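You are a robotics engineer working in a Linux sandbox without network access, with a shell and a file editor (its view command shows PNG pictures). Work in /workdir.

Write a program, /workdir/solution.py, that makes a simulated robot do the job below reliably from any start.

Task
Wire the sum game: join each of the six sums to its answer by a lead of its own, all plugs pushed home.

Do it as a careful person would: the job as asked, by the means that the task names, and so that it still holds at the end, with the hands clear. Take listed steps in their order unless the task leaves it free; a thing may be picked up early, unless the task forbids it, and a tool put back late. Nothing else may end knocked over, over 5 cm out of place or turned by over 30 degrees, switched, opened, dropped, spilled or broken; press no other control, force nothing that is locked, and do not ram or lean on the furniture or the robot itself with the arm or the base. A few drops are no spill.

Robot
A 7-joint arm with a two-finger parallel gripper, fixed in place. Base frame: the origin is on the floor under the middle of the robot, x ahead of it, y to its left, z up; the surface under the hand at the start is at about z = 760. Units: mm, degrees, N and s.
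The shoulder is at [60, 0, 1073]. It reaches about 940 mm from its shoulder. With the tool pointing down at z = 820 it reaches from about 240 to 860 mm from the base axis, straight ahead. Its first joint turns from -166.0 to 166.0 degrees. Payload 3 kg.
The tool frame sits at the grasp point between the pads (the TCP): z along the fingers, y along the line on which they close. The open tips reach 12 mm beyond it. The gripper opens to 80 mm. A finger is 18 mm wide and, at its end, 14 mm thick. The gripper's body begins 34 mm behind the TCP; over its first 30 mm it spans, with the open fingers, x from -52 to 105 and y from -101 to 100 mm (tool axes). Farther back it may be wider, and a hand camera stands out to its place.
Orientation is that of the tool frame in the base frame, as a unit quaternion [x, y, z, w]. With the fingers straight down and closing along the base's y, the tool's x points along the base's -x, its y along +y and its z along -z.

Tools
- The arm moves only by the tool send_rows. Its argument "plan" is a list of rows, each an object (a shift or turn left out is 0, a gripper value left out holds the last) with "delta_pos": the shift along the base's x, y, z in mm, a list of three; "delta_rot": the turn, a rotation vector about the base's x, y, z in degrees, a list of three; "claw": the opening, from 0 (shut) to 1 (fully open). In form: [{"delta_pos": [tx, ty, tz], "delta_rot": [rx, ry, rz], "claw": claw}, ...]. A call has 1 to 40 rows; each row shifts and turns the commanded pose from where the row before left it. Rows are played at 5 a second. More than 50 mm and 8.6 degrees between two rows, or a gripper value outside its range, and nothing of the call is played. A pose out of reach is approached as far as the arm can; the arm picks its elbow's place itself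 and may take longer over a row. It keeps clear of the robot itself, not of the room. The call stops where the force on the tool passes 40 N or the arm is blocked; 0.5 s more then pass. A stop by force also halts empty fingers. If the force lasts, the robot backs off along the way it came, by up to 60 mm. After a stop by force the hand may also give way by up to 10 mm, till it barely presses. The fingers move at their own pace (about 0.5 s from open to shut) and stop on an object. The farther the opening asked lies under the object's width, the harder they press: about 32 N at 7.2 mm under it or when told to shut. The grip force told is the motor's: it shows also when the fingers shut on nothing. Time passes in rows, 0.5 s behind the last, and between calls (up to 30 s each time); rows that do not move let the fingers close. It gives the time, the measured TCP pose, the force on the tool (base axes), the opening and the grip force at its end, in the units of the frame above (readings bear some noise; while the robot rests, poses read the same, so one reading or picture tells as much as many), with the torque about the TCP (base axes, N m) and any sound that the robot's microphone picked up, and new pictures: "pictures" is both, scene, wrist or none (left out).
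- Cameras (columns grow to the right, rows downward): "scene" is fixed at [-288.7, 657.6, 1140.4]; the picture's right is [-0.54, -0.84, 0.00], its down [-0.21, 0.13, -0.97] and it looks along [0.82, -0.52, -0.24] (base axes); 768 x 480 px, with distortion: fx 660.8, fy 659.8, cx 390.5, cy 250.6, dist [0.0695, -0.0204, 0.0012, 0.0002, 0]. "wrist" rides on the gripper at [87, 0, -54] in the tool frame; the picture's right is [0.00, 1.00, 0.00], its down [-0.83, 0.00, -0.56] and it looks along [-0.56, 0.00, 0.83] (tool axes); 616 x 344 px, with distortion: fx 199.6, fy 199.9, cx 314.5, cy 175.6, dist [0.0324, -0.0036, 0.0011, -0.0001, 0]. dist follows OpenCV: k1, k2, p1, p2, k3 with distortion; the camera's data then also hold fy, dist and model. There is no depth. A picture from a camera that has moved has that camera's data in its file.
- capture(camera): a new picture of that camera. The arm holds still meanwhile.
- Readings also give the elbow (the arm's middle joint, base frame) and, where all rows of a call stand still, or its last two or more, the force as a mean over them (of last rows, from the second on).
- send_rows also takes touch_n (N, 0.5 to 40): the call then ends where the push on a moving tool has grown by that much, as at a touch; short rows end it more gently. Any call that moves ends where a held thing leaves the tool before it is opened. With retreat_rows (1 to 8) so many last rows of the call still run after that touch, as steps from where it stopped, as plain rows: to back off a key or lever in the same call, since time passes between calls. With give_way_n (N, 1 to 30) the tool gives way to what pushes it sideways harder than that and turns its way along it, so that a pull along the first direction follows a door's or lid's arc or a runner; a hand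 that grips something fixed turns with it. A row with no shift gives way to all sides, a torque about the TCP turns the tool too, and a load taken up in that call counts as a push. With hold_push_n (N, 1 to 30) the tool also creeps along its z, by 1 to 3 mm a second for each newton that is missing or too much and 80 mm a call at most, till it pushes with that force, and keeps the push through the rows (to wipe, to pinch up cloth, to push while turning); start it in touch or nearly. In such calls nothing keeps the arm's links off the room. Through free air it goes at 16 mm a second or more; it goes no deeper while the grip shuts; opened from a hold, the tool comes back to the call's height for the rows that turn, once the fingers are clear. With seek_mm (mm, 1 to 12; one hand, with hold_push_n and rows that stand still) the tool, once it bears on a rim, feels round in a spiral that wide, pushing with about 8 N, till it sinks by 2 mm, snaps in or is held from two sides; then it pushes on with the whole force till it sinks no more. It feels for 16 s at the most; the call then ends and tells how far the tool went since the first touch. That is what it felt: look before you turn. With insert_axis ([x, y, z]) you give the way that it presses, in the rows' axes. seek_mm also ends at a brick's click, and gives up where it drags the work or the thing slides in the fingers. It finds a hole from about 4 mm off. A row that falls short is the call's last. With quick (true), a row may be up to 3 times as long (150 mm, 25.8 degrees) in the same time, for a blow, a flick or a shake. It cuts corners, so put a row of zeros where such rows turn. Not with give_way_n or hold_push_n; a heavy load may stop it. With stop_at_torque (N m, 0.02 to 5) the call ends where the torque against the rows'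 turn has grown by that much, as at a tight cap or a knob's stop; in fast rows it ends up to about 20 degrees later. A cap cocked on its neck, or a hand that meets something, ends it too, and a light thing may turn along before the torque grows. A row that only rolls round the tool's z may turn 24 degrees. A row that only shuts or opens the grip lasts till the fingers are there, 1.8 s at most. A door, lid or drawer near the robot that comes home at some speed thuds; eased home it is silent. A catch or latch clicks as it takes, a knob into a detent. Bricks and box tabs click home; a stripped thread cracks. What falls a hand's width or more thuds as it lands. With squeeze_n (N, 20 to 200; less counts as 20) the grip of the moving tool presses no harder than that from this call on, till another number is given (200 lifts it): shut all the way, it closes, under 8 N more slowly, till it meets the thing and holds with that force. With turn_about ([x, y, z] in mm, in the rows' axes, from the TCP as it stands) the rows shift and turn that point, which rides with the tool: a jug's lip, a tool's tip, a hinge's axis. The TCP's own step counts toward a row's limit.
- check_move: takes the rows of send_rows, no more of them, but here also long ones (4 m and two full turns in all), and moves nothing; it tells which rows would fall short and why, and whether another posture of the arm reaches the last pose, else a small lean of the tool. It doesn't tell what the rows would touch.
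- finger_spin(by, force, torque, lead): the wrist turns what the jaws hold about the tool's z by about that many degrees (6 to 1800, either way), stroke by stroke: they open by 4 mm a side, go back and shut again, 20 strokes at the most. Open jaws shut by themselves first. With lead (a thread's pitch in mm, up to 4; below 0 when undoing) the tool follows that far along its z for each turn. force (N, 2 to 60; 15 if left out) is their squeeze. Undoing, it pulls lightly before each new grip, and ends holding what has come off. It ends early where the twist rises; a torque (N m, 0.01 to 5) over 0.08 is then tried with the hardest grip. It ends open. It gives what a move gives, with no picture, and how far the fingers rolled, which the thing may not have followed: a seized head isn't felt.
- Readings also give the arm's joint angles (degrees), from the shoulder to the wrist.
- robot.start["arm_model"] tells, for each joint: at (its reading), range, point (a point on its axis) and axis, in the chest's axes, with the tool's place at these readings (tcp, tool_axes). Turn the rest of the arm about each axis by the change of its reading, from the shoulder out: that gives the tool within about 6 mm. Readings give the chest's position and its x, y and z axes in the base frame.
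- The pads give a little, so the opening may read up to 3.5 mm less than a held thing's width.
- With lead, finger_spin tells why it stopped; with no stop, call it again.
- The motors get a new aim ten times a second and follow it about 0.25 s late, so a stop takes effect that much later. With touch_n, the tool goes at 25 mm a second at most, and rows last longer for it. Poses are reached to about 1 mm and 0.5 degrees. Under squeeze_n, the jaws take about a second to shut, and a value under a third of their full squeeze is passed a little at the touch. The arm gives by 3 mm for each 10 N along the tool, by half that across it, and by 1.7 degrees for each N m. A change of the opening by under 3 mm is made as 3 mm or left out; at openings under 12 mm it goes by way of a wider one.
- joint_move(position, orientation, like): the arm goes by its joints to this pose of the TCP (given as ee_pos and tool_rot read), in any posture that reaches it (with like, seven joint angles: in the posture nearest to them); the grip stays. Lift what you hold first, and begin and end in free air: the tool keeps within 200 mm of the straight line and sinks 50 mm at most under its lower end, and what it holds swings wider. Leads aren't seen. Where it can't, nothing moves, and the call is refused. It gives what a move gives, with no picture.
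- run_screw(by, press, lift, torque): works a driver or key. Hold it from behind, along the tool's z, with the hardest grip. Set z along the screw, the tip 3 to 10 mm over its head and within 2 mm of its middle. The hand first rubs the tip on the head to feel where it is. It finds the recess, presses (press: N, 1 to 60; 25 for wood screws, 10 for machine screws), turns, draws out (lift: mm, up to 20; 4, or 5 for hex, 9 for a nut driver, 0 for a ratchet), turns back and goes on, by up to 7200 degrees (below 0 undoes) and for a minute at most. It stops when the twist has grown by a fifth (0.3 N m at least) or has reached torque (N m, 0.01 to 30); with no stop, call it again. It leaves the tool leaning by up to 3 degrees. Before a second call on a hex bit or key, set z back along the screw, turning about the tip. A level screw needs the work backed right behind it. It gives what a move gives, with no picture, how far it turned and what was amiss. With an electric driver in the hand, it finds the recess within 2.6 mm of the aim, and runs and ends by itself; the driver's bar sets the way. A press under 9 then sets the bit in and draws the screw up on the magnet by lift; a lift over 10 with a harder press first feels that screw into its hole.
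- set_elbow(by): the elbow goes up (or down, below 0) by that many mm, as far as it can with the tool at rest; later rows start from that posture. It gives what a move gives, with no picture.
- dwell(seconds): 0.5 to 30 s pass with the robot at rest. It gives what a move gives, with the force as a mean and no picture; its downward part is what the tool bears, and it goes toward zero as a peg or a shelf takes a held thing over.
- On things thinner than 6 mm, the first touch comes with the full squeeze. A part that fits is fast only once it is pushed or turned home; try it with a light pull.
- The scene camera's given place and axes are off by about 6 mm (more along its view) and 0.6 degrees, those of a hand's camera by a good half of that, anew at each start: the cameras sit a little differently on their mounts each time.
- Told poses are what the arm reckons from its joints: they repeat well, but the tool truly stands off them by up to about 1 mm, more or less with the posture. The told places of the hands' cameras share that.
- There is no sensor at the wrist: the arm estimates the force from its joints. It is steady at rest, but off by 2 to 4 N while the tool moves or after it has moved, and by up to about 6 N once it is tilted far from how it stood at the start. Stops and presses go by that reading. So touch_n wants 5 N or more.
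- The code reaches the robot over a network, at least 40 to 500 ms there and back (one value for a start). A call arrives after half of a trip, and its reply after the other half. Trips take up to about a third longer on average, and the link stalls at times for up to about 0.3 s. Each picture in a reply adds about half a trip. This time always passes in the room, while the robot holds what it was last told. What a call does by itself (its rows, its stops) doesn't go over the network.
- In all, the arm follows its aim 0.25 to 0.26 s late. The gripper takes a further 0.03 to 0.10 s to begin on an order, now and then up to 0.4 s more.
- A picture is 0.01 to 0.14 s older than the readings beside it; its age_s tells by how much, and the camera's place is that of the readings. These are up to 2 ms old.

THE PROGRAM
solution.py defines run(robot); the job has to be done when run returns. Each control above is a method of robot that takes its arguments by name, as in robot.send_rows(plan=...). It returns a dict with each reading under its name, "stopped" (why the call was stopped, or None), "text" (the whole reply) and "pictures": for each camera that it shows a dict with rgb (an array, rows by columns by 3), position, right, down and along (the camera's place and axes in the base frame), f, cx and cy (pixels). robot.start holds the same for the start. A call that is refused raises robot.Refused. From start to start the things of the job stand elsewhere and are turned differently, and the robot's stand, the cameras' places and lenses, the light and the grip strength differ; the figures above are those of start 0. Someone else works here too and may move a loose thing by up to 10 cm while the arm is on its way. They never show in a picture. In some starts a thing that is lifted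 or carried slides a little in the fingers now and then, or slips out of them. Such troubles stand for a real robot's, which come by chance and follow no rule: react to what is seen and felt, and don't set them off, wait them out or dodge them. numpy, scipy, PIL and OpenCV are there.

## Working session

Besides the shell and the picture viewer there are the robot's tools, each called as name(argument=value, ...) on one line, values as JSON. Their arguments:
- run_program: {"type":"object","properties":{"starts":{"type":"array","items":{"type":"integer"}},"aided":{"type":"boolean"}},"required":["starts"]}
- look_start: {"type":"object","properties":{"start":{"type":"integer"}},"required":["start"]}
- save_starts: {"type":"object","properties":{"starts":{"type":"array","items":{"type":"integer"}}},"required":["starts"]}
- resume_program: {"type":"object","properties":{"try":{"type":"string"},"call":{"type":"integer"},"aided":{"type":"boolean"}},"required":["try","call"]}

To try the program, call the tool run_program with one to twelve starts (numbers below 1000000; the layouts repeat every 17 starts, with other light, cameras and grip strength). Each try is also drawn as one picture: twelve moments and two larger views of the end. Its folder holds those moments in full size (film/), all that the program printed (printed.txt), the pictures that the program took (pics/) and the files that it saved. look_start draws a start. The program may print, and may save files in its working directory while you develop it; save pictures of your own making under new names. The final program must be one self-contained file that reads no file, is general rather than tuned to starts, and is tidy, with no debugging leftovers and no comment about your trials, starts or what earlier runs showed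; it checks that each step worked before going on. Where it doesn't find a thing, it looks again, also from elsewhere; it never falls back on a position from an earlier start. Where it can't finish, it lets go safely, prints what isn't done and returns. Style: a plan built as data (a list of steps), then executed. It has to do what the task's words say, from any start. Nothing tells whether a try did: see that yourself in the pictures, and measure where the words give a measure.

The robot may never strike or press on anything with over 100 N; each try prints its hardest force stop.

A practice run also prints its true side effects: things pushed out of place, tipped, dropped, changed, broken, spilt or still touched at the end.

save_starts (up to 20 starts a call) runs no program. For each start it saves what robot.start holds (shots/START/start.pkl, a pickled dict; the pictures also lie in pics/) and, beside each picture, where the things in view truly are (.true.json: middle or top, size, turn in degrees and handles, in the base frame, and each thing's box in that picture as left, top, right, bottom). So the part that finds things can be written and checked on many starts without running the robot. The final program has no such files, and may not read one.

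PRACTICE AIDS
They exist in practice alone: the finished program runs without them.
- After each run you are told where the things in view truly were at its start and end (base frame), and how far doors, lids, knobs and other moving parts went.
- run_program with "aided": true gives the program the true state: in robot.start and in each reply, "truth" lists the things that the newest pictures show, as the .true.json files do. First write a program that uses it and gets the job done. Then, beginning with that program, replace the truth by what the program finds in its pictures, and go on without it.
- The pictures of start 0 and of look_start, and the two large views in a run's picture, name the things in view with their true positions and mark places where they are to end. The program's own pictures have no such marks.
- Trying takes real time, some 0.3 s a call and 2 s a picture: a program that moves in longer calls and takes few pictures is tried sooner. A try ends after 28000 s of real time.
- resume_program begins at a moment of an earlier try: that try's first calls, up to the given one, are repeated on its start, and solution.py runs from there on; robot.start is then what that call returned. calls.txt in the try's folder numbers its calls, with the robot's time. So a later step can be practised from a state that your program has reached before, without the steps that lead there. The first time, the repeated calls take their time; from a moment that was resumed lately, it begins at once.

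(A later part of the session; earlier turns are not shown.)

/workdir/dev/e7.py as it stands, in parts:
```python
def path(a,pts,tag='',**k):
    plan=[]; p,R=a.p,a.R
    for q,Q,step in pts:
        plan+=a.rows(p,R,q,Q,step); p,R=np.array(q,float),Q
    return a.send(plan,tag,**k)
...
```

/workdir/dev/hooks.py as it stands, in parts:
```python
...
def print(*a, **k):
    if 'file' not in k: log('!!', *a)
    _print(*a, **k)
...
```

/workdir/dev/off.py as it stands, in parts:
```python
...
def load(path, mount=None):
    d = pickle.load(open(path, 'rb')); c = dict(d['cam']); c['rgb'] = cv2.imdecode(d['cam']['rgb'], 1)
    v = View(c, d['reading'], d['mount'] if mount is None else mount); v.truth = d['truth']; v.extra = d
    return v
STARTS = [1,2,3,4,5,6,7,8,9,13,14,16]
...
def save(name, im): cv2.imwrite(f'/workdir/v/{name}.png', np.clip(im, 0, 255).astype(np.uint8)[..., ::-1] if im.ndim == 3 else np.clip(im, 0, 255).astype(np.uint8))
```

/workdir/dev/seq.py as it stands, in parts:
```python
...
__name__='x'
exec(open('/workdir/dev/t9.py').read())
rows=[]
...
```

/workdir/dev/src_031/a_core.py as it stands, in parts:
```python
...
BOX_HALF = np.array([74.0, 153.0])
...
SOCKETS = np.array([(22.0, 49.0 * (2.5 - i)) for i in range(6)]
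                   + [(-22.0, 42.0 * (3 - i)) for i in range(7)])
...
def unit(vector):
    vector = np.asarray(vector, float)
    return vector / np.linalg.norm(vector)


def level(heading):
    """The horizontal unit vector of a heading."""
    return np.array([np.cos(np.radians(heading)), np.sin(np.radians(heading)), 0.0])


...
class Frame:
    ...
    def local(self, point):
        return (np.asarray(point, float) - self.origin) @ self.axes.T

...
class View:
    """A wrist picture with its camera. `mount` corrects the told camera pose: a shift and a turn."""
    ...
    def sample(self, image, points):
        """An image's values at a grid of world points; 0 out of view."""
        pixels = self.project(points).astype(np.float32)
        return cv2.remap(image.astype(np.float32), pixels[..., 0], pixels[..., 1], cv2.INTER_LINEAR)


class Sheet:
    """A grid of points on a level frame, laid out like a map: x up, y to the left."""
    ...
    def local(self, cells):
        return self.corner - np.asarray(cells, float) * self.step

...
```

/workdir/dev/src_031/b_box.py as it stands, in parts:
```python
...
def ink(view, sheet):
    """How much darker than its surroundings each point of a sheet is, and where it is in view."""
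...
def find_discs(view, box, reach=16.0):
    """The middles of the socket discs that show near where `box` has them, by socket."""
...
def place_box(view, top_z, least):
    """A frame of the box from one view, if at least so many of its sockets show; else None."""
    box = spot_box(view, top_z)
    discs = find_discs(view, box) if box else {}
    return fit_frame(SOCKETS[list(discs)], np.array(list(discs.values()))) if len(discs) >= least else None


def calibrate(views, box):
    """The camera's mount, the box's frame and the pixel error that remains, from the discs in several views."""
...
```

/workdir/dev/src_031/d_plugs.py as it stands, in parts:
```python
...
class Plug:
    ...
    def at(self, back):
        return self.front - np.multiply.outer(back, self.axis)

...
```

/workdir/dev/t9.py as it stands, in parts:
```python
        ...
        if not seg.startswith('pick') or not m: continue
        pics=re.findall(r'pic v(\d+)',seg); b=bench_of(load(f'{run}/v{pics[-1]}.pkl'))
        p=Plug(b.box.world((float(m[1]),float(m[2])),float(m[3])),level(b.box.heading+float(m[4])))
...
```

View /workdir/v/a.png

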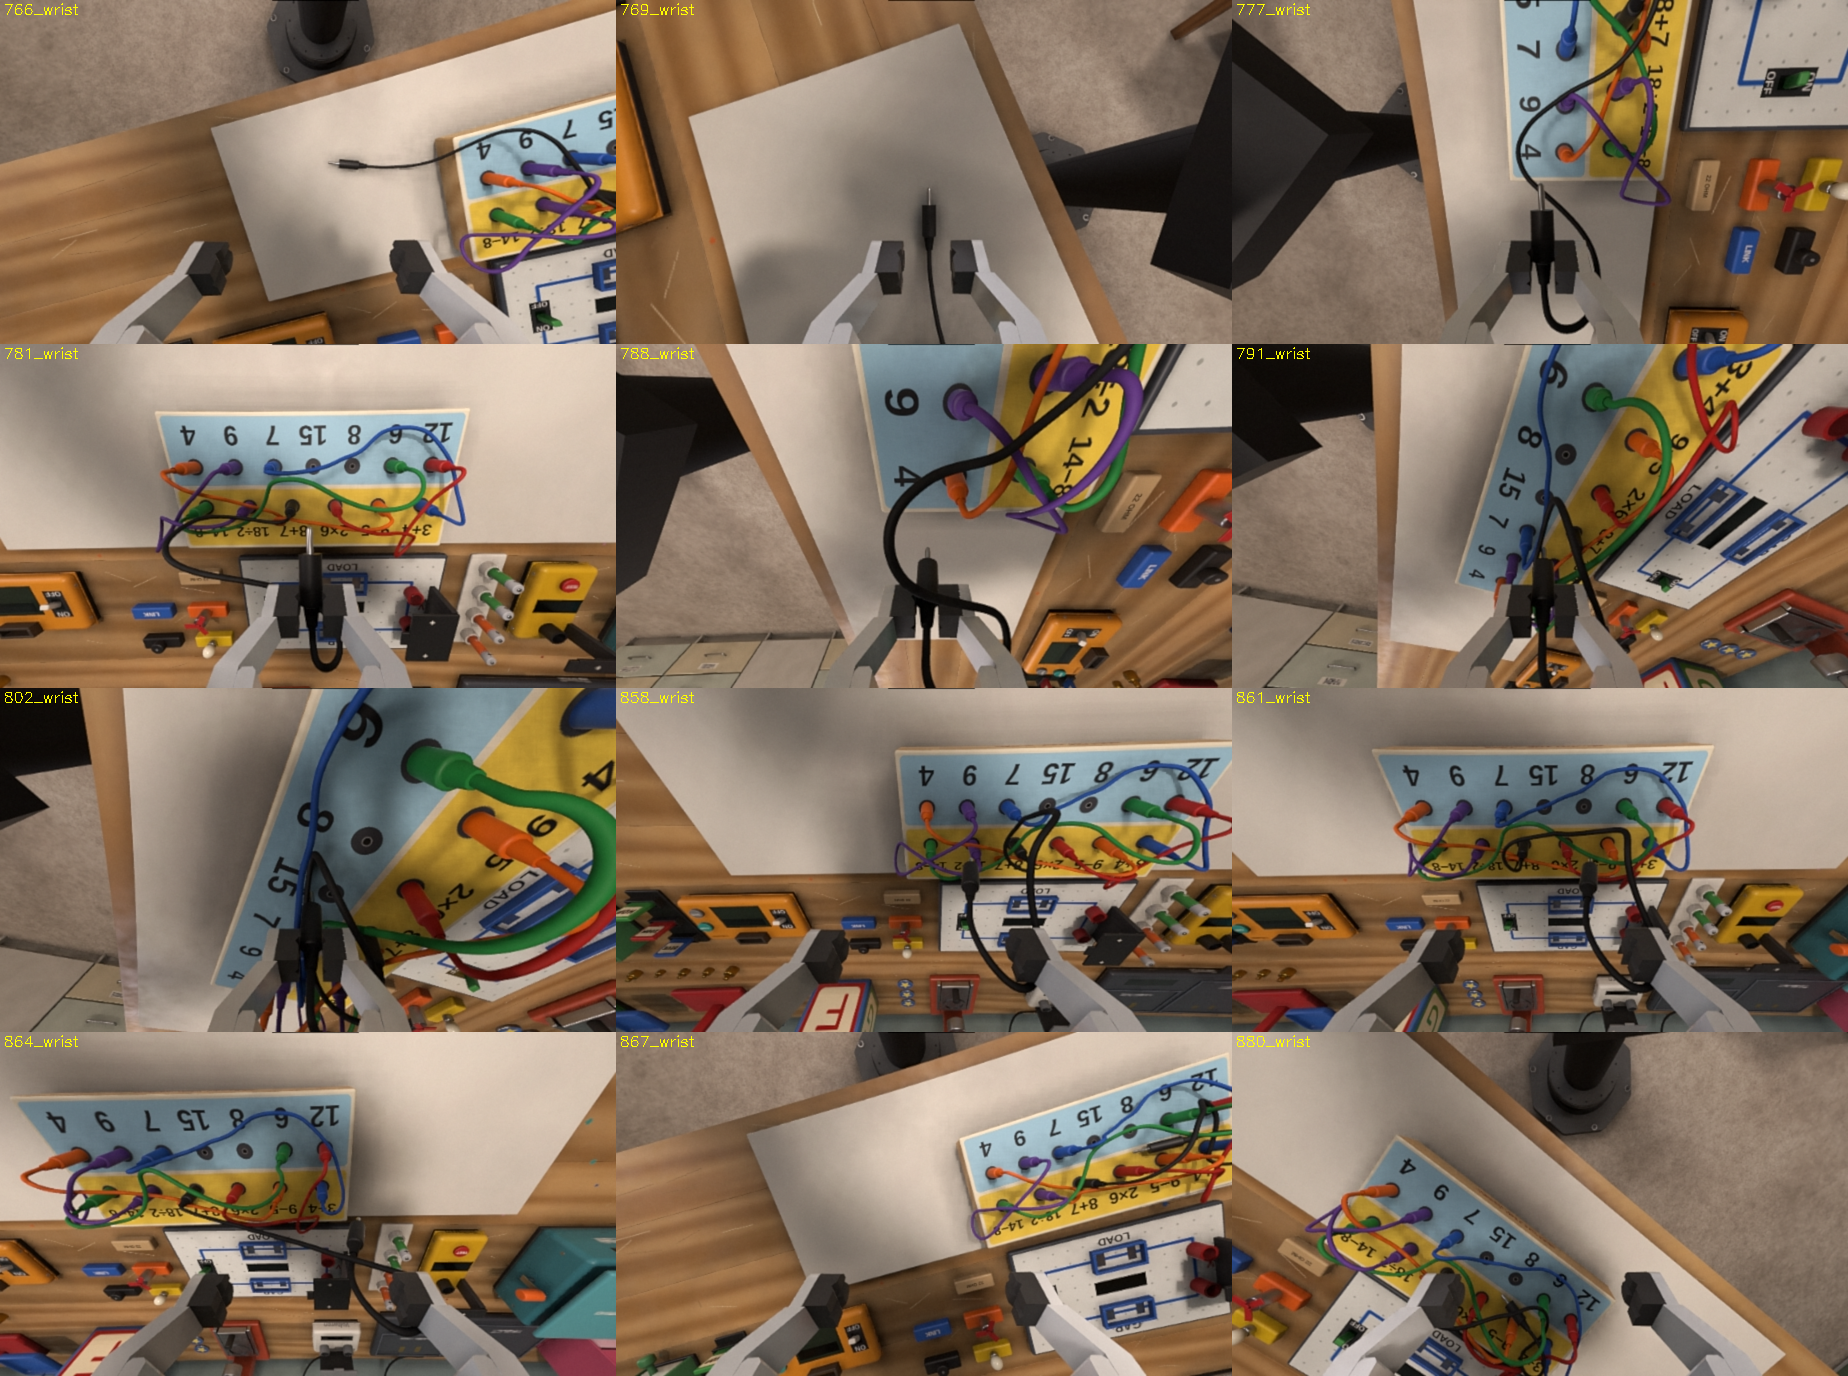

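View /workdir/v/b.png

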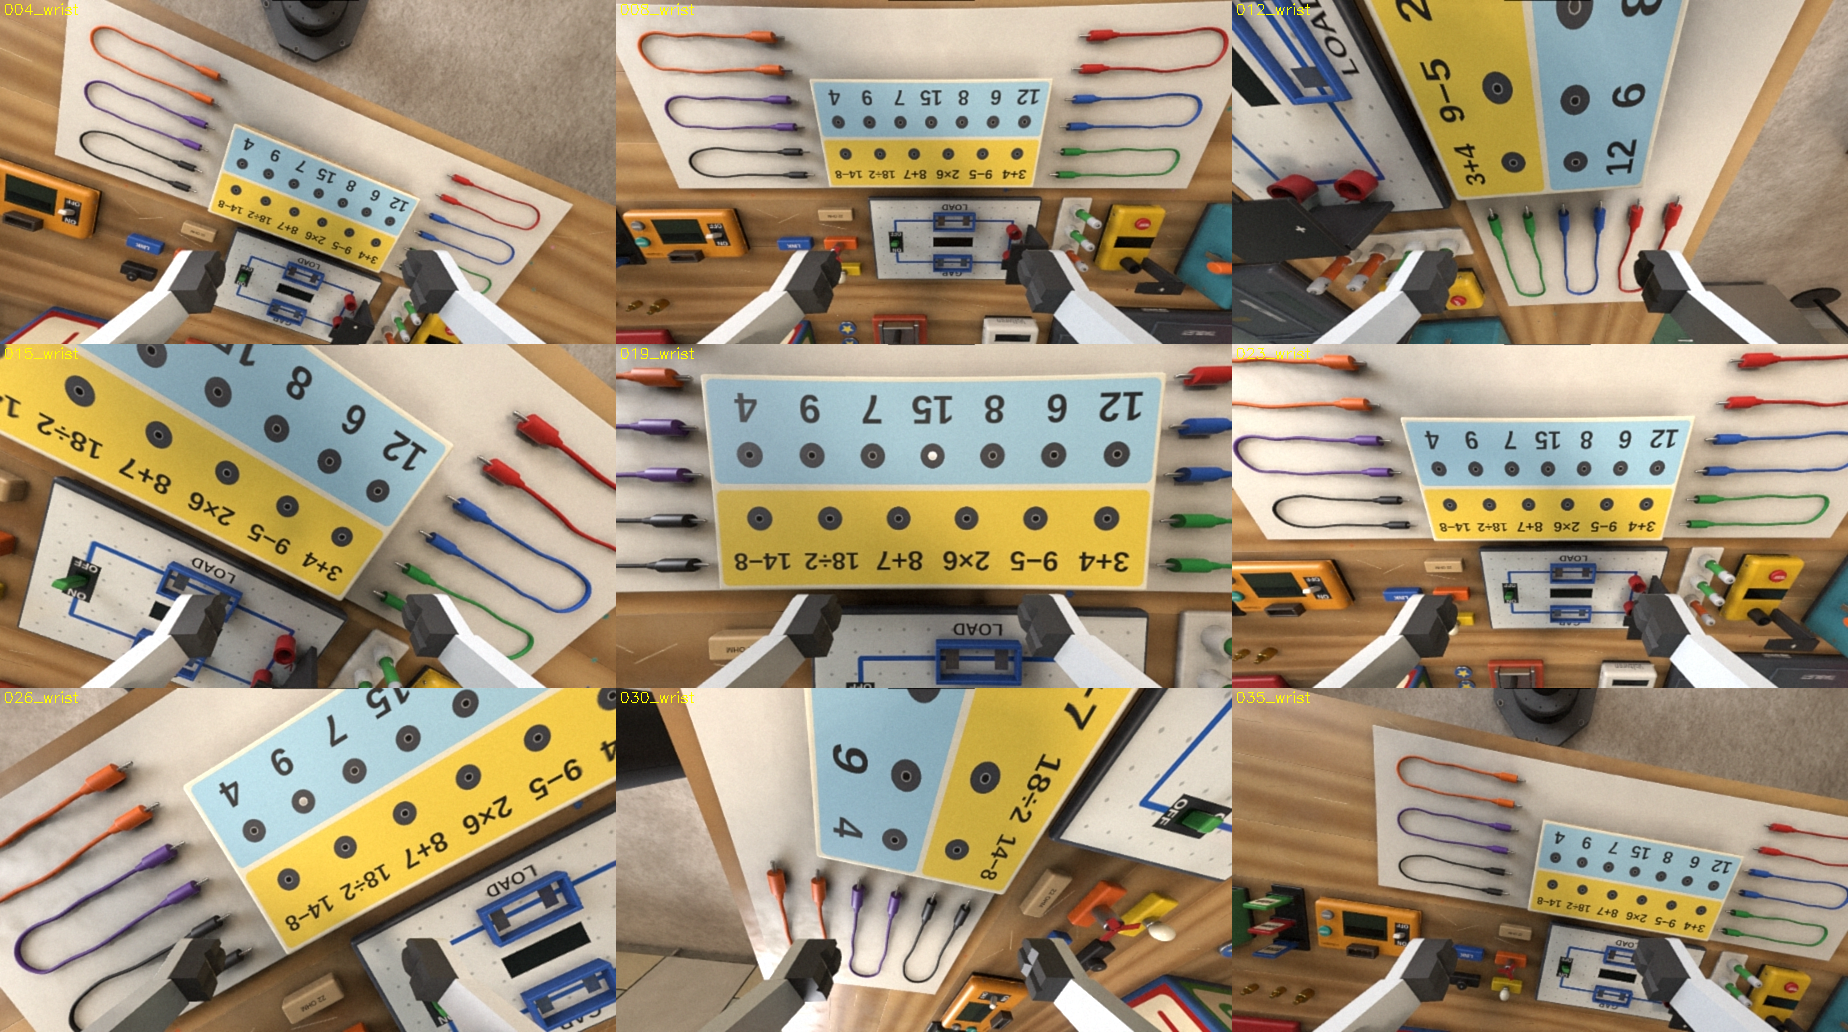

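```bash
cd /workdir && cat > dev/pic.py <<'EOF'
# views from a run's pics folder (plain program); the tool pose is derived from the camera's
exec(open('/workdir/dev/off.py').read())
import json
CAM=np.column_stack([[0,1,0],unit([-0.83,0,-0.56]),unit([-0.56,0,0.83])])
def pic(path,opening=80.0,mount=np.zeros(6)):
    c=json.load(open(path+'_wrist.json')); c['rgb']=cv2.imread(path+'_wrist.png')[...,::-1].copy()
    A=np.column_stack([c[a] for a in ('right','down','along')]); R=Rotation.from_matrix(A@CAM.T)
    tcp=np.array(c['position'])-R.as_matrix()@[87,0,-54]
    return View(c,dict(ee_pos=tcp,tool_rot=R.as_quat(),grip_width=opening),mount)
EOF
cat > dev/t11.py <<'EOF'
exec(open('/workdir/dev/pic.py').read())
P='/workdir/runs/031_start209/pics/'
V=[pic(P+n) for n in '004 008 012 015 019 023 026 030'.split()]
box=place_box(V[1],805.,10); print(box)
for v in V:
    d=find_discs(v,box); print(sorted(d), np.array([box.local(p)-SOCKETS[k] for k,p in d.items()]).mean(0) if d else '')
for it in range(2):
    try: m,box,e=calibrate(V[2:],box); print(m,box,e)
    except Trouble as t: print(t)
    for v in V[2:]: print(sorted(find_discs(v,box)))
EOF
python3 dev/t11.py
```

```text
Frame(origin=array([613.45, 249.08, 805.  ]), heading=np.float64(0.2113205579150238))
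[0, 1, 2, 3, 4, 5, 6, 7, 8, 9, 10, 11, 12] [5.53 1.58]
[0, 1, 2, 3, 4, 5, 6, 7, 8, 9, 10, 11, 12] [0.01 0.01]
[] 
[] 
[] 
[0, 1, 2, 3, 4, 5, 6, 7, 8, 9, 10, 11, 12] [0.52 0.16]
[] 
[] 
the sockets do not show well enough
[]
[]
[]
[0, 1, 2, 3, 4, 5, 6, 7, 8, 9, 10, 11, 12]
[]
[]
the sockets do not show well enough
[]
[]
[]
[0, 1, 2, 3, 4, 5, 6, 7, 8, 9, 10, 11, 12]
[]
[]
```

```bash
cd /workdir && cat >> dev/t11.py <<'EOF'
v=V[4]; sheet = Sheet(box, BOX_HALF + 10, 1.0); dark,_=ink(v,sheet)
radius = np.hypot(*np.mgrid[-12:13, -12:13]); ring, halo = (radius > 3.5) & (radius < 7.5), (radius > 9) & (radius < 12)
score = cv2.filter2D(dark, -1, (ring / ring.sum() - halo / halo.sum()).astype(np.float32))
for k in (0,3,9):
    near = np.where(np.linalg.norm(sheet.xy - SOCKETS[k], axis=-1) < 16, score, 0); c=sheet.points[np.unravel_index(near.argmax(), near.shape)]
    print(k,near.max(),box.local(c)-SOCKETS[k])
    light=v.rgb.max(-1); spokes = np.array([level(angle) for angle in range(0, 360, 9)]); radii = np.arange(4.5, 11.5, 0.125)
    pts=c+spokes[:,None]*radii[:,None]; pr=ndimage.gaussian_filter1d(v.sample(light,pts),3,axis=1); print(pr[0,::4].round(), radii[np.gradient(pr,axis=1).argmax(1)].round(1)[::4])
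EOF
python3 dev/t11.py | tail -6
```

```text
0 0.5880312 [ 3.  12.5]
[ 65.  65.  65.  65.  65.  66.  68.  77. 103. 143. 184. 214. 228. 233.] [9.1 8.8 8.9 8.9 9.2 9.6 9.9 9.9 9.8 9.5]
3 0.5854838 [ 3.  -2.5]
[ 56.  57.  58.  58.  58.  58.  60.  74. 104. 146. 179. 194. 200. 202.] [8.8 8.9 9.2 9.4 9.6 9.9 9.6 9.5 9.2 9. ]
9 0.4781104 [-2.  0.]
[ 85.  83.  83.  82.  81.  80.  79.  77.  77.  83. 104. 139. 177. 199.] [10.1  9.6  9.1  8.9  8.8  9.   9.   9.4  9.6  9.9]
```

```bash
cd /workdir && cat > dev/t12.py <<'EOF'
exec(open('/workdir/dev/off.py').read())
M={}
for run in sorted(glob.glob('/workdir/runs/0[12-3]*_start*')):
    f=run+'/v012.pkl'
    if os.path.exists(f):
        d=pickle.load(open(f,'rb'))
        if np.any(d['mount']): M[run.split('start')[1]]=d['mount']
for s in STARTS: M[str(s)]=pickle.load(open(f'/workdir/runs/011_start{s}/cal.pkl','rb'))[0]
A=np.array(list(M.values())); print(len(A),'mean',A.mean(0),'std',A.std(0),'min',A.min(0),'max',A.max(0))
print(np.sort(A[:,2]).round(1))
EOF
python3 dev/t12.py; cat runs/031_start209/pics/019_wrist.json; echo; cat runs/030_start39/pics/000_wrist.json; ls shots | wc -l
```

```text
53 mean [ 1.48 -0.02 -0.69 -0.1   0.04 -0.02] std [2.18 1.94 4.13 0.16 0.37 0.24] min [ -4.83  -4.04 -10.46  -0.52  -0.34  -0.49] max [ 6.2   3.76 10.79  0.31  2.3   0.59]
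[-10.5  -9.1  -8.2  -7.   -6.4  -5.5  -5.1  -4.8  -4.8  -4.7  -4.2  -3.3  -3.   -2.8  -2.5  -2.5  -2.5  -2.4  -2.2  -1.7  -1.7  -1.4  -1.3  -1.3  -1.2  -0.8  -0.7  -0.6
  -0.3  -0.3  -0.2   0.1   0.2   0.6   0.7   1.    1.2   1.2   1.3   1.3   1.4   1.5   1.6   1.7   3.5   4.5   4.9   4.9   5.    5.5   6.8   7.1  10.8]
{"position": [627.0, 247.8, 962.6], "right": [-0.0032, 1.0, -0.0009], "down": [0.9969, 0.0032, 0.0787], "along": [0.0787, -0.0006, -0.9969], "f": 199.6, "cx": 314.5, "cy": 175.6, "fy": 199.9, "dist": [0.0324, -0.0036, 0.0011, -0.0001, 0], "model": "radial", "age_s": 0.098}
{"position": [365.6, -5.4, 1078.1], "right": [-0.0016, 1.0, -0.0005], "down": [0.8281, 0.0016, 0.5605], "along": [0.5605, 0.0006, -0.8281], "f": 199.6, "cx": 314.5, "cy": 175.6, "fy": 199.9, "dist": [0.0324, -0.0036, 0.0011, -0.0001, 0], "model": "radial", "age_s": 0.023}31
```

```bash
cd /workdir && python3 - <<'EOF'
for run in ('031_start211','031_start202','031_start206'):
    L=[l.split() for l in open(f'/workdir/runs/{run}/calls.txt')]
    caps=[i for i,l in enumerate(L) if l[-1]=='capture']
    gaps=[(a,b) for a,b in zip(caps,caps[1:]) if b-a>20]
    print(run,[b-a for a,b in gaps])
    a,b=gaps[-1]
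    print(' '.join(f'{float(L[i+1][1])-float(L[i][1]):.1f}' for i in range(a,b)))
EOF
python3 - <<'EOF'
import glob,re,numpy as np
F=[]
for run in glob.glob('/workdir/runs/030_start*')+glob.glob('/workdir/runs/028_start*')+glob.glob('/workdir/runs/024_start*'):
    for l in open(run+'/log.txt'):
        m=re.search(r' n5 dz55.0 p.*? F\[(.*?)\]',l)
        if m: F.append(eval(m[1]))
F=np.array(F); print(len(F),F.mean(0),F.std(0),F.min(0),F.max(0))
EOF
```

```text
031_start211 [25, 29, 27, 27, 28, 29, 26, 28, 27, 28, 28, 55]
1.2 8.8 5.5 0.9 0.9 1.0 1.3 0.9 1.2 1.1 1.1 1.1 1.6 1.1 1.5 1.2 1.1 1.1 1.1 1.2 1.9 1.3 0.9 1.6 1.1 0.9 1.4 1.1 1.1 1.1 1.2 0.9 0.9 2.1 1.4 0.9 1.3 1.4 0.9 1.5 1.1 1.1 1.2 1.1 1.9 1.3 1.4 1.3 1.1 1.1 1.4 2.7 3.7 1.3 0.2
031_start202 [28, 28, 31, 29, 30, 27, 29, 31, 28, 28, 29, 44]
1.1 8.7 5.5 0.8 0.9 1.0 1.2 0.9 1.0 1.1 1.0 1.1 0.8 0.9 0.8 1.3 1.2 1.1 4.6 1.1 1.0 1.1 1.1 1.0 0.9 2.3 2.0 8.1 0.8 0.9 1.4 1.1 1.0 1.1 1.0 1.1 1.5 0.9 2.2 1.3 2.6 2.9 1.1 0.1
031_start206 [29, 28, 26, 31, 28, 27, 28, 28, 29, 26, 29, 48]
1.2 8.8 5.6 0.9 1.3 1.0 1.2 1.1 1.2 1.2 1.3 1.3 1.2 2.8 1.1 1.2 1.1 1.1 1.2 1.1 2.0 2.2 8.1 1.0 1.0 2.3 1.2 1.3 1.2 1.7 0.9 2.0 2.2 6.1 1.0 0.9 2.2 1.1 1.2 1.2 1.1 1.2 2.0 1.1 2.8 2.9 1.3 0.3
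144 [-0.07152778  0.20138889 -0.74513889] [0.79001259 1.13816288 1.20322656] [-2.3 -2.4 -5.3] [1.9 3.  2.4]
```

```bash
cd /workdir && cat > dev/calls.py <<'EOF'
import sys,glob
for run in sorted(glob.glob(f'/workdir/runs/{sys.argv[1]}_start*')):
    L=[l.split() for l in open(f'{run}/calls.txt')]
    caps=[i for i,l in enumerate(L) if l[-1]=='capture']
    out=[]
    for a,b in zip(caps,caps[1:]):
        d=[float(L[i+1][1])-float(L[i][1]) for i in range(a,b)]
        if len(d)>3 and d[1]>7.5 and d[2]>4.5: out.append(f'{b-a}'+''.join(f'({x:.0f})' for x in d[3:-4] if x>5.5))
    print(run[-8:],' '.join(out))
EOF
python3 dev/calls.py 031; python3 dev/calls.py 030; P=runs/031_start202/pics; Q=runs/031_start206/pics;  R=runs/031_start211/pics; python3 - <<'EOF'
import cv2,numpy as np
T=[]
for f in ['031_start202/pics/816','031_start202/pics/830','031_start206/pics/801','031_start206/pics/814','031_start211/pics/791','031_start211/pics/802']:
    im=cv2.imread(f'/workdir/runs/{f}_wrist.png')[110:344,200:440]; T.append(cv2.resize(im,None,fx=2.5,fy=2.5,interpolation=cv2.INTER_CUBIC))
cv2.imwrite('/workdir/v/a.png',np.vstack([np.hstack(T[0::2]),np.hstack(T[1::2])]))
EOF
```

```text
start200 29 27 29 28 31 29 26 29 28 29 27 27
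start201 29 31 30 27 29 28 27 28 28 28 33 26
start202 28 28 31 29 30 27 29 31 28 28 29 44(8)
start203 30 30 29 30 27 28 30 30 29 28 28 28 28
start204 27 29 29 31 26 31 28 35 25 27 30 25 28 26 28
start205 30 30 28 30 30 29 30 30 30 45 29 30
start206 29 28 26 31 28 27 28 28 29 26 29 48(8)(6)
start207 30 27 29 28 29 28 26 30 28 29 31 31
start208 27 33 27 30 29 27 30 28 28 30 28 31
start209 
start210 32 30 30 29 24 29 26 31 27 29 27 27 28 28 29
start211 25 29 27 27 28 29 26 28 27 28 28 55
start102 26 29 28 29 26 28 26 28 27 26 26 26
start105 26 29 26 26 26 27 29 36 28 47 30 28
start106 25 29 30 30 28 28 27 38 44 27 28 27
start107 28 34 28 28 28 25 30 29 29 29 31 28 26
start112 27 31 43 31 31 25 26 29 26 28 27 29 27
start113 29 35 31 29 27 35 30 28 32 27 28 29
start114 27 26 26 31 29 44 30 27 27 29 27 27
start115 27 29 28 28 31 29 28 28 29 29 34 29
_start34 26 31 26 28 30 28 28 27 27 29 30 28
_start37 26 29 27 30 29 28 27 27 25 27 26 26
_start39 28 32 28 27 29 28 29 26 25 27 30 29
_start43 28 28 29 29 28 28 26 29 27 32 26 26
```

View /workdir/v/a.png

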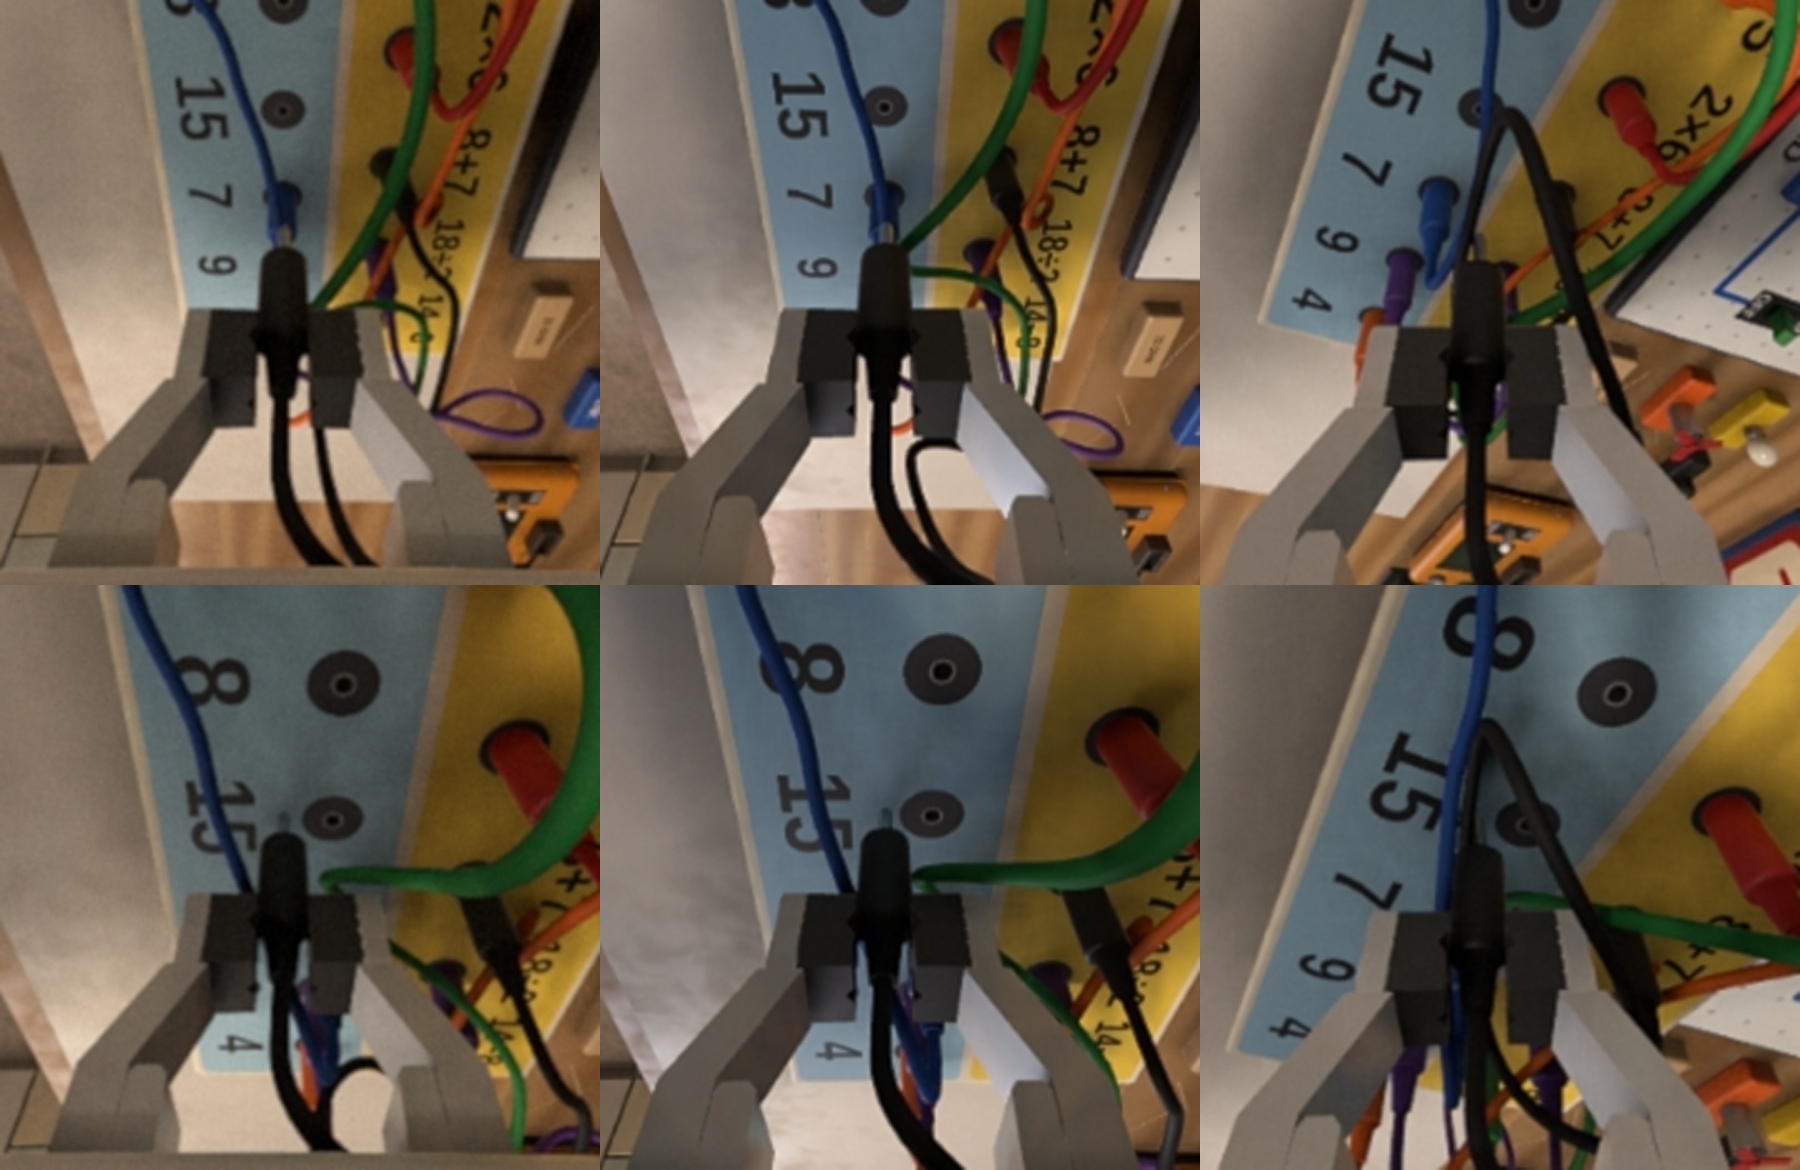

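```bash
cd /workdir && cat > dev/at.py <<'EOF'
# at.py socket which batch... : the picture (0 first, 1 gauge) of the insertion at a socket
__name__='x'
exec(open('/workdir/dev/t9.py').read())
T=[]
for b in sys.argv[3:]:
  for run in sorted(glob.glob(f'/workdir/runs/{b}*')):
    t=open(run+'/log.txt').read()
    segs=[s for s in t.split('== ') if re.match(r'insert \[Lead\d\[.*?\], %s\]'%sys.argv[1],s)]
    if not segs: continue
    pics=re.findall(r'pic v(\d+)',segs[-1]); v=load(f'{run}/v{pics[0 if sys.argv[2]=="0" else -1]}.pkl')
    im=cv2.resize(v.rgb[130:344,215:425],None,fx=1.1,fy=1.1,interpolation=cv2.INTER_CUBIC)
    cv2.putText(im,run[-12:].replace('start',''),(3,14),0,0.5,(255,255,255),1); T.append(im)
while len(T)%8: T.append(T[0]*0)
save('a',np.vstack([np.hstack(T[i:i+8]) for i in range(0,len(T),8)]))
EOF
python3 dev/at.py 9 1 023 024 028 030
```

```text
(no output)
```

View /workdir/v/a.png

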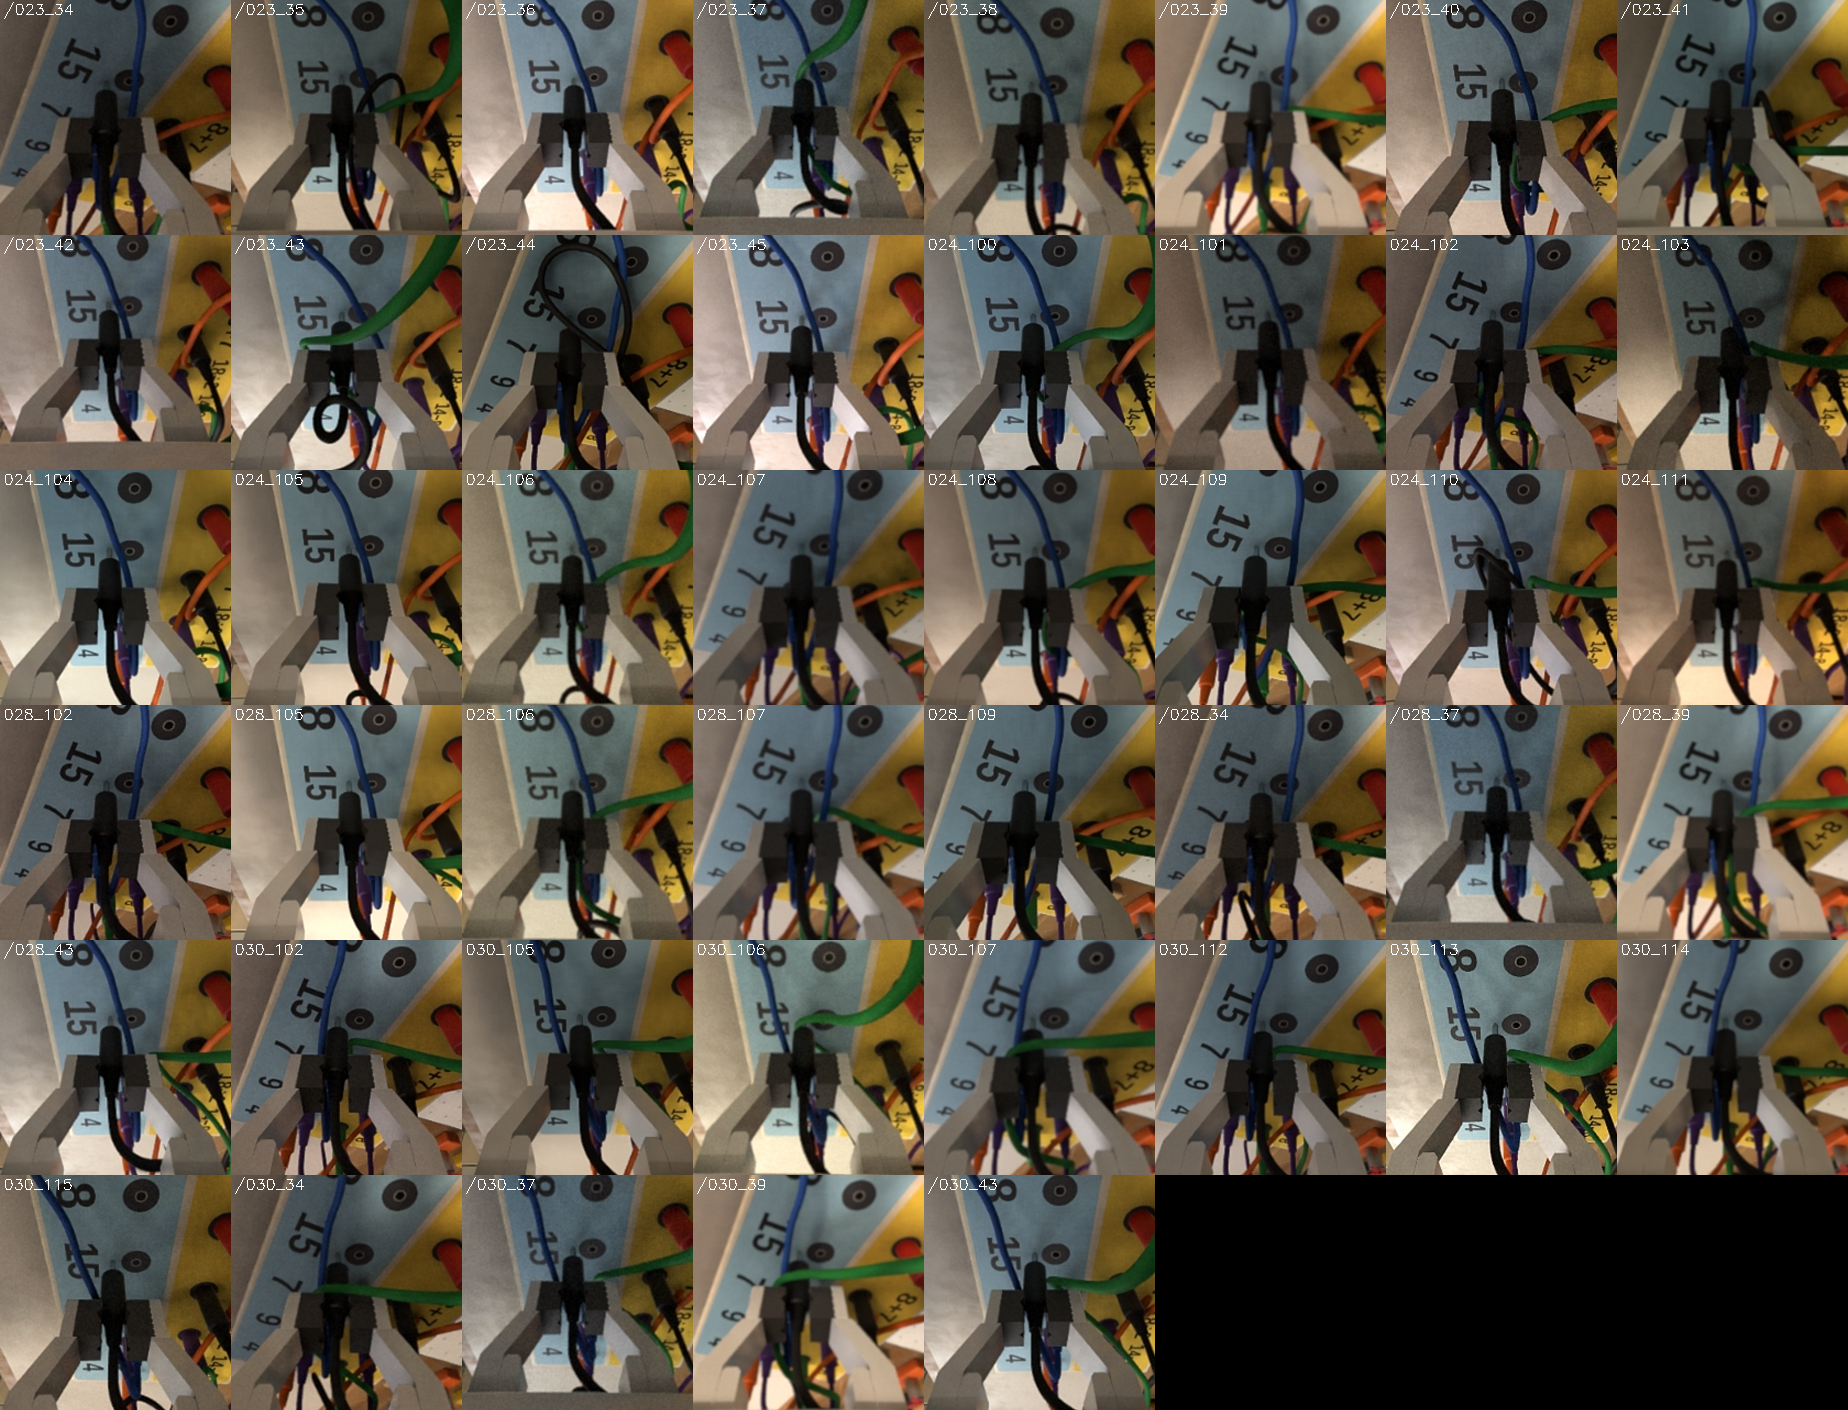

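```bash
cd /workdir && for f in runs/0{17,18,19,2*,30}_start*/log.txt; do n=$(grep -c "== tug" $f); [ "$n" != 0 ] && { echo $f $n; grep "PUSH\|== tug\|== press\|!!\|CLASP" $f | grep -B7 -A2 "== tug" | cut -c1-70 | tr '\n' '|' | cut -c1-600; echo; }; done 2>/dev/null | head -40; grep -h " n5 dz55.0 " runs/030_start*/log.txt | awk -F'F\\[' '{split($2,a,"]"); split(a[1],b,","); if (b[3]<-2.8) print}' | cut -c1-150
```

```text
runs/017_start22/log.txt 1
== press [Lead4[ 1.1 -0. ], 2] #317|  > PUSH 32.0 0.1|  > PUSH 12.0 0.4|== press [Lead5[-0.4  0.6], 0] #380|  > PUSH 32.0 -7.2|  > PUSH 32.0 3.4|  > PUSH 32.0 -4.9|== tug [Lead5[-0.4  0.6], 0, Pose(position=array([635.8, 368.3, 836. ]|  > PUSH 12.0 0.8|== press [Lead5[-0.4  0.6], 10] #464|

runs/017_start25/log.txt 1
== press [Lead1[ 0.7 -0.7], 12] #104|  > PUSH 32.0 0.7|  > PUSH 12.0 -4.7|== press [Lead1[ 0.7 -0.7], 1] #167|  > PUSH 32.0 5.2|  > PUSH 32.0 5.4|  > PUSH 32.0 5.9|== tug [Lead1[ 0.7 -0.7], 1, Pose(position=array([360. , 609.7, 841.8]|!! the second plug for 9-5=4: the plug does not go home|!! putting the plug down: the arm was stopped: stopped in row 29: the |

runs/017_start26/log.txt 1
  > PUSH 32.0 4.5|  > PUSH 32.0 1.5|  > PUSH 12.0 0.1|== press [Lead4[ 1.  -0.1], 6] #222|  > PUSH 32.0 2.3|  > PUSH 32.0 2.9|  > PUSH 32.0 2.4|== tug [Lead4[ 1.  -0.1], 6, Pose(position=array([592.9, 273.4, 838.8]|  > PUSH 12.0 -1.8|== press [Lead4[ 1.  -0.1], 2] #312|

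runs/017_start29/log.txt 5
== press [Lead0[ 0.7 -0.6], 12] #77|  > PUSH 32.0 0.1|  > PUSH 12.0 3.3|== press [Lead0[ 0.7 -0.6], 1] #135|  > PUSH 32.0 5.0|  > PUSH 32.0 5.3|  > PUSH 32.0 5.0|== tug [Lead0[ 0.7 -0.6], 1, Pose(position=array([252.5, 574.8, 841. ]|  > PUSH 12.0 1.3|== press [Lead3[ 1. -0.], 6] #220|--|== press [Lead5[-0.4  0.6], 0] #348|  > PUSH 32.0 1.5|  > PUSH 12.0 -5.7|== press [Lead5[-0.4  0.6], 10] #408|  > PUSH 32.0 5.6|  > PUSH 32.0 5.0|  > PUSH 32.0 5.2|== tug [Lead5[-0.4  0.6], 10, Pose(position=array([309.6, 458.6, 841.2|!! the second plug for 3+4=7: the plug does not go home|  > PUSH 12.0 -7.4|==

runs/017_start30/log.txt 2
  > PUSH 12.0 2.4|  > PUSH 12.0 2.3|  > PUSH 12.0 2.3|== press [Lead3[ 1.1 -0. ], 6] #253|  > PUSH 32.0 -4.9|  > PUSH 32.0 -4.2|  > PUSH 32.0 -4.8|== tug [Lead3[ 1.1 -0. ], 6, Pose(position=array([298.6, 611.1, 835.6]|!! the first plug for 2*6=12: the plug does not go home|!! putting the plug down: the arm fell short of a pose|--|!! the second plug for 8+7=15: the fingers did not get hold of the plu|!! the second plug for 8+7=15: the fingers did not get hold of the plu|  > PUSH 12.0 2.4|== press [Lead1[0. 0.], 9] #976|  > PUSH 32.0 3.6|  > PUSH 32.0 4.7|  > PUSH 32.0 3.8|== tug [Lead1[0. 0.], 

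runs/018_start*/log.txt

runs/022_start30/log.txt 1
  > CLASP True 1 8.3 6.4|  > PUSH 32.0 0.2|  > PUSH 12.0 3.8|  > PUSH 13.0 4.0|  > PUSH 17.0 2.3|== press [Lead3[ 1. -0.], 2] #315|  > CLASP False 4 -0.9 15.0|== tug [Lead3[ 1. -0.], 2, Pose] #327|!! the second plug for 2*6=12: the plug does not go home|!! the second plug for 2*6=12: no plug of the lead is seen where it ca|

   #165 t304 n5 dz55.0 p[360.0, 540.0, 896.4] F[1.5, 2.5, -4.6] w15.1 q[73, 25, -13, 112, 8, 44, 100]   
   #232 t429 n5 dz55.0 p[295.9, 542.9, 896.1] F[1.0, 1.5, -3.1] w14.9 q[50, 22, 17, 118, -10, 41, -62]   
   #355 t661 n5 dz55.0 p[329.6, 568.2, 896.9] F[-1.2, 2.7, -2.9] w14.7 q[51, 27, 14, 109, -9, 45, -40]   
   #423 t781 n5 dz55.0 p[415.0, 424.0, 897.2] F[-1.0, 1.4, -5.3] w15.1 q[39, 16, 11, 126, -5, 38, -81]   
   #488 t902 n5 dz55.0 p[326.3, 512.1, 895.6] F[0.7, 1.8, -3.2] w14.9 q[47, 20, 16, 121, -8, 40, -67]   
   #672 t1250 n5 dz55.0 p[465.2, 436.5, 896.6] F[-1.0, 2.0, -3.4] w14.9 q[56, 22, -10, 117, 6, 42, 89]   
```

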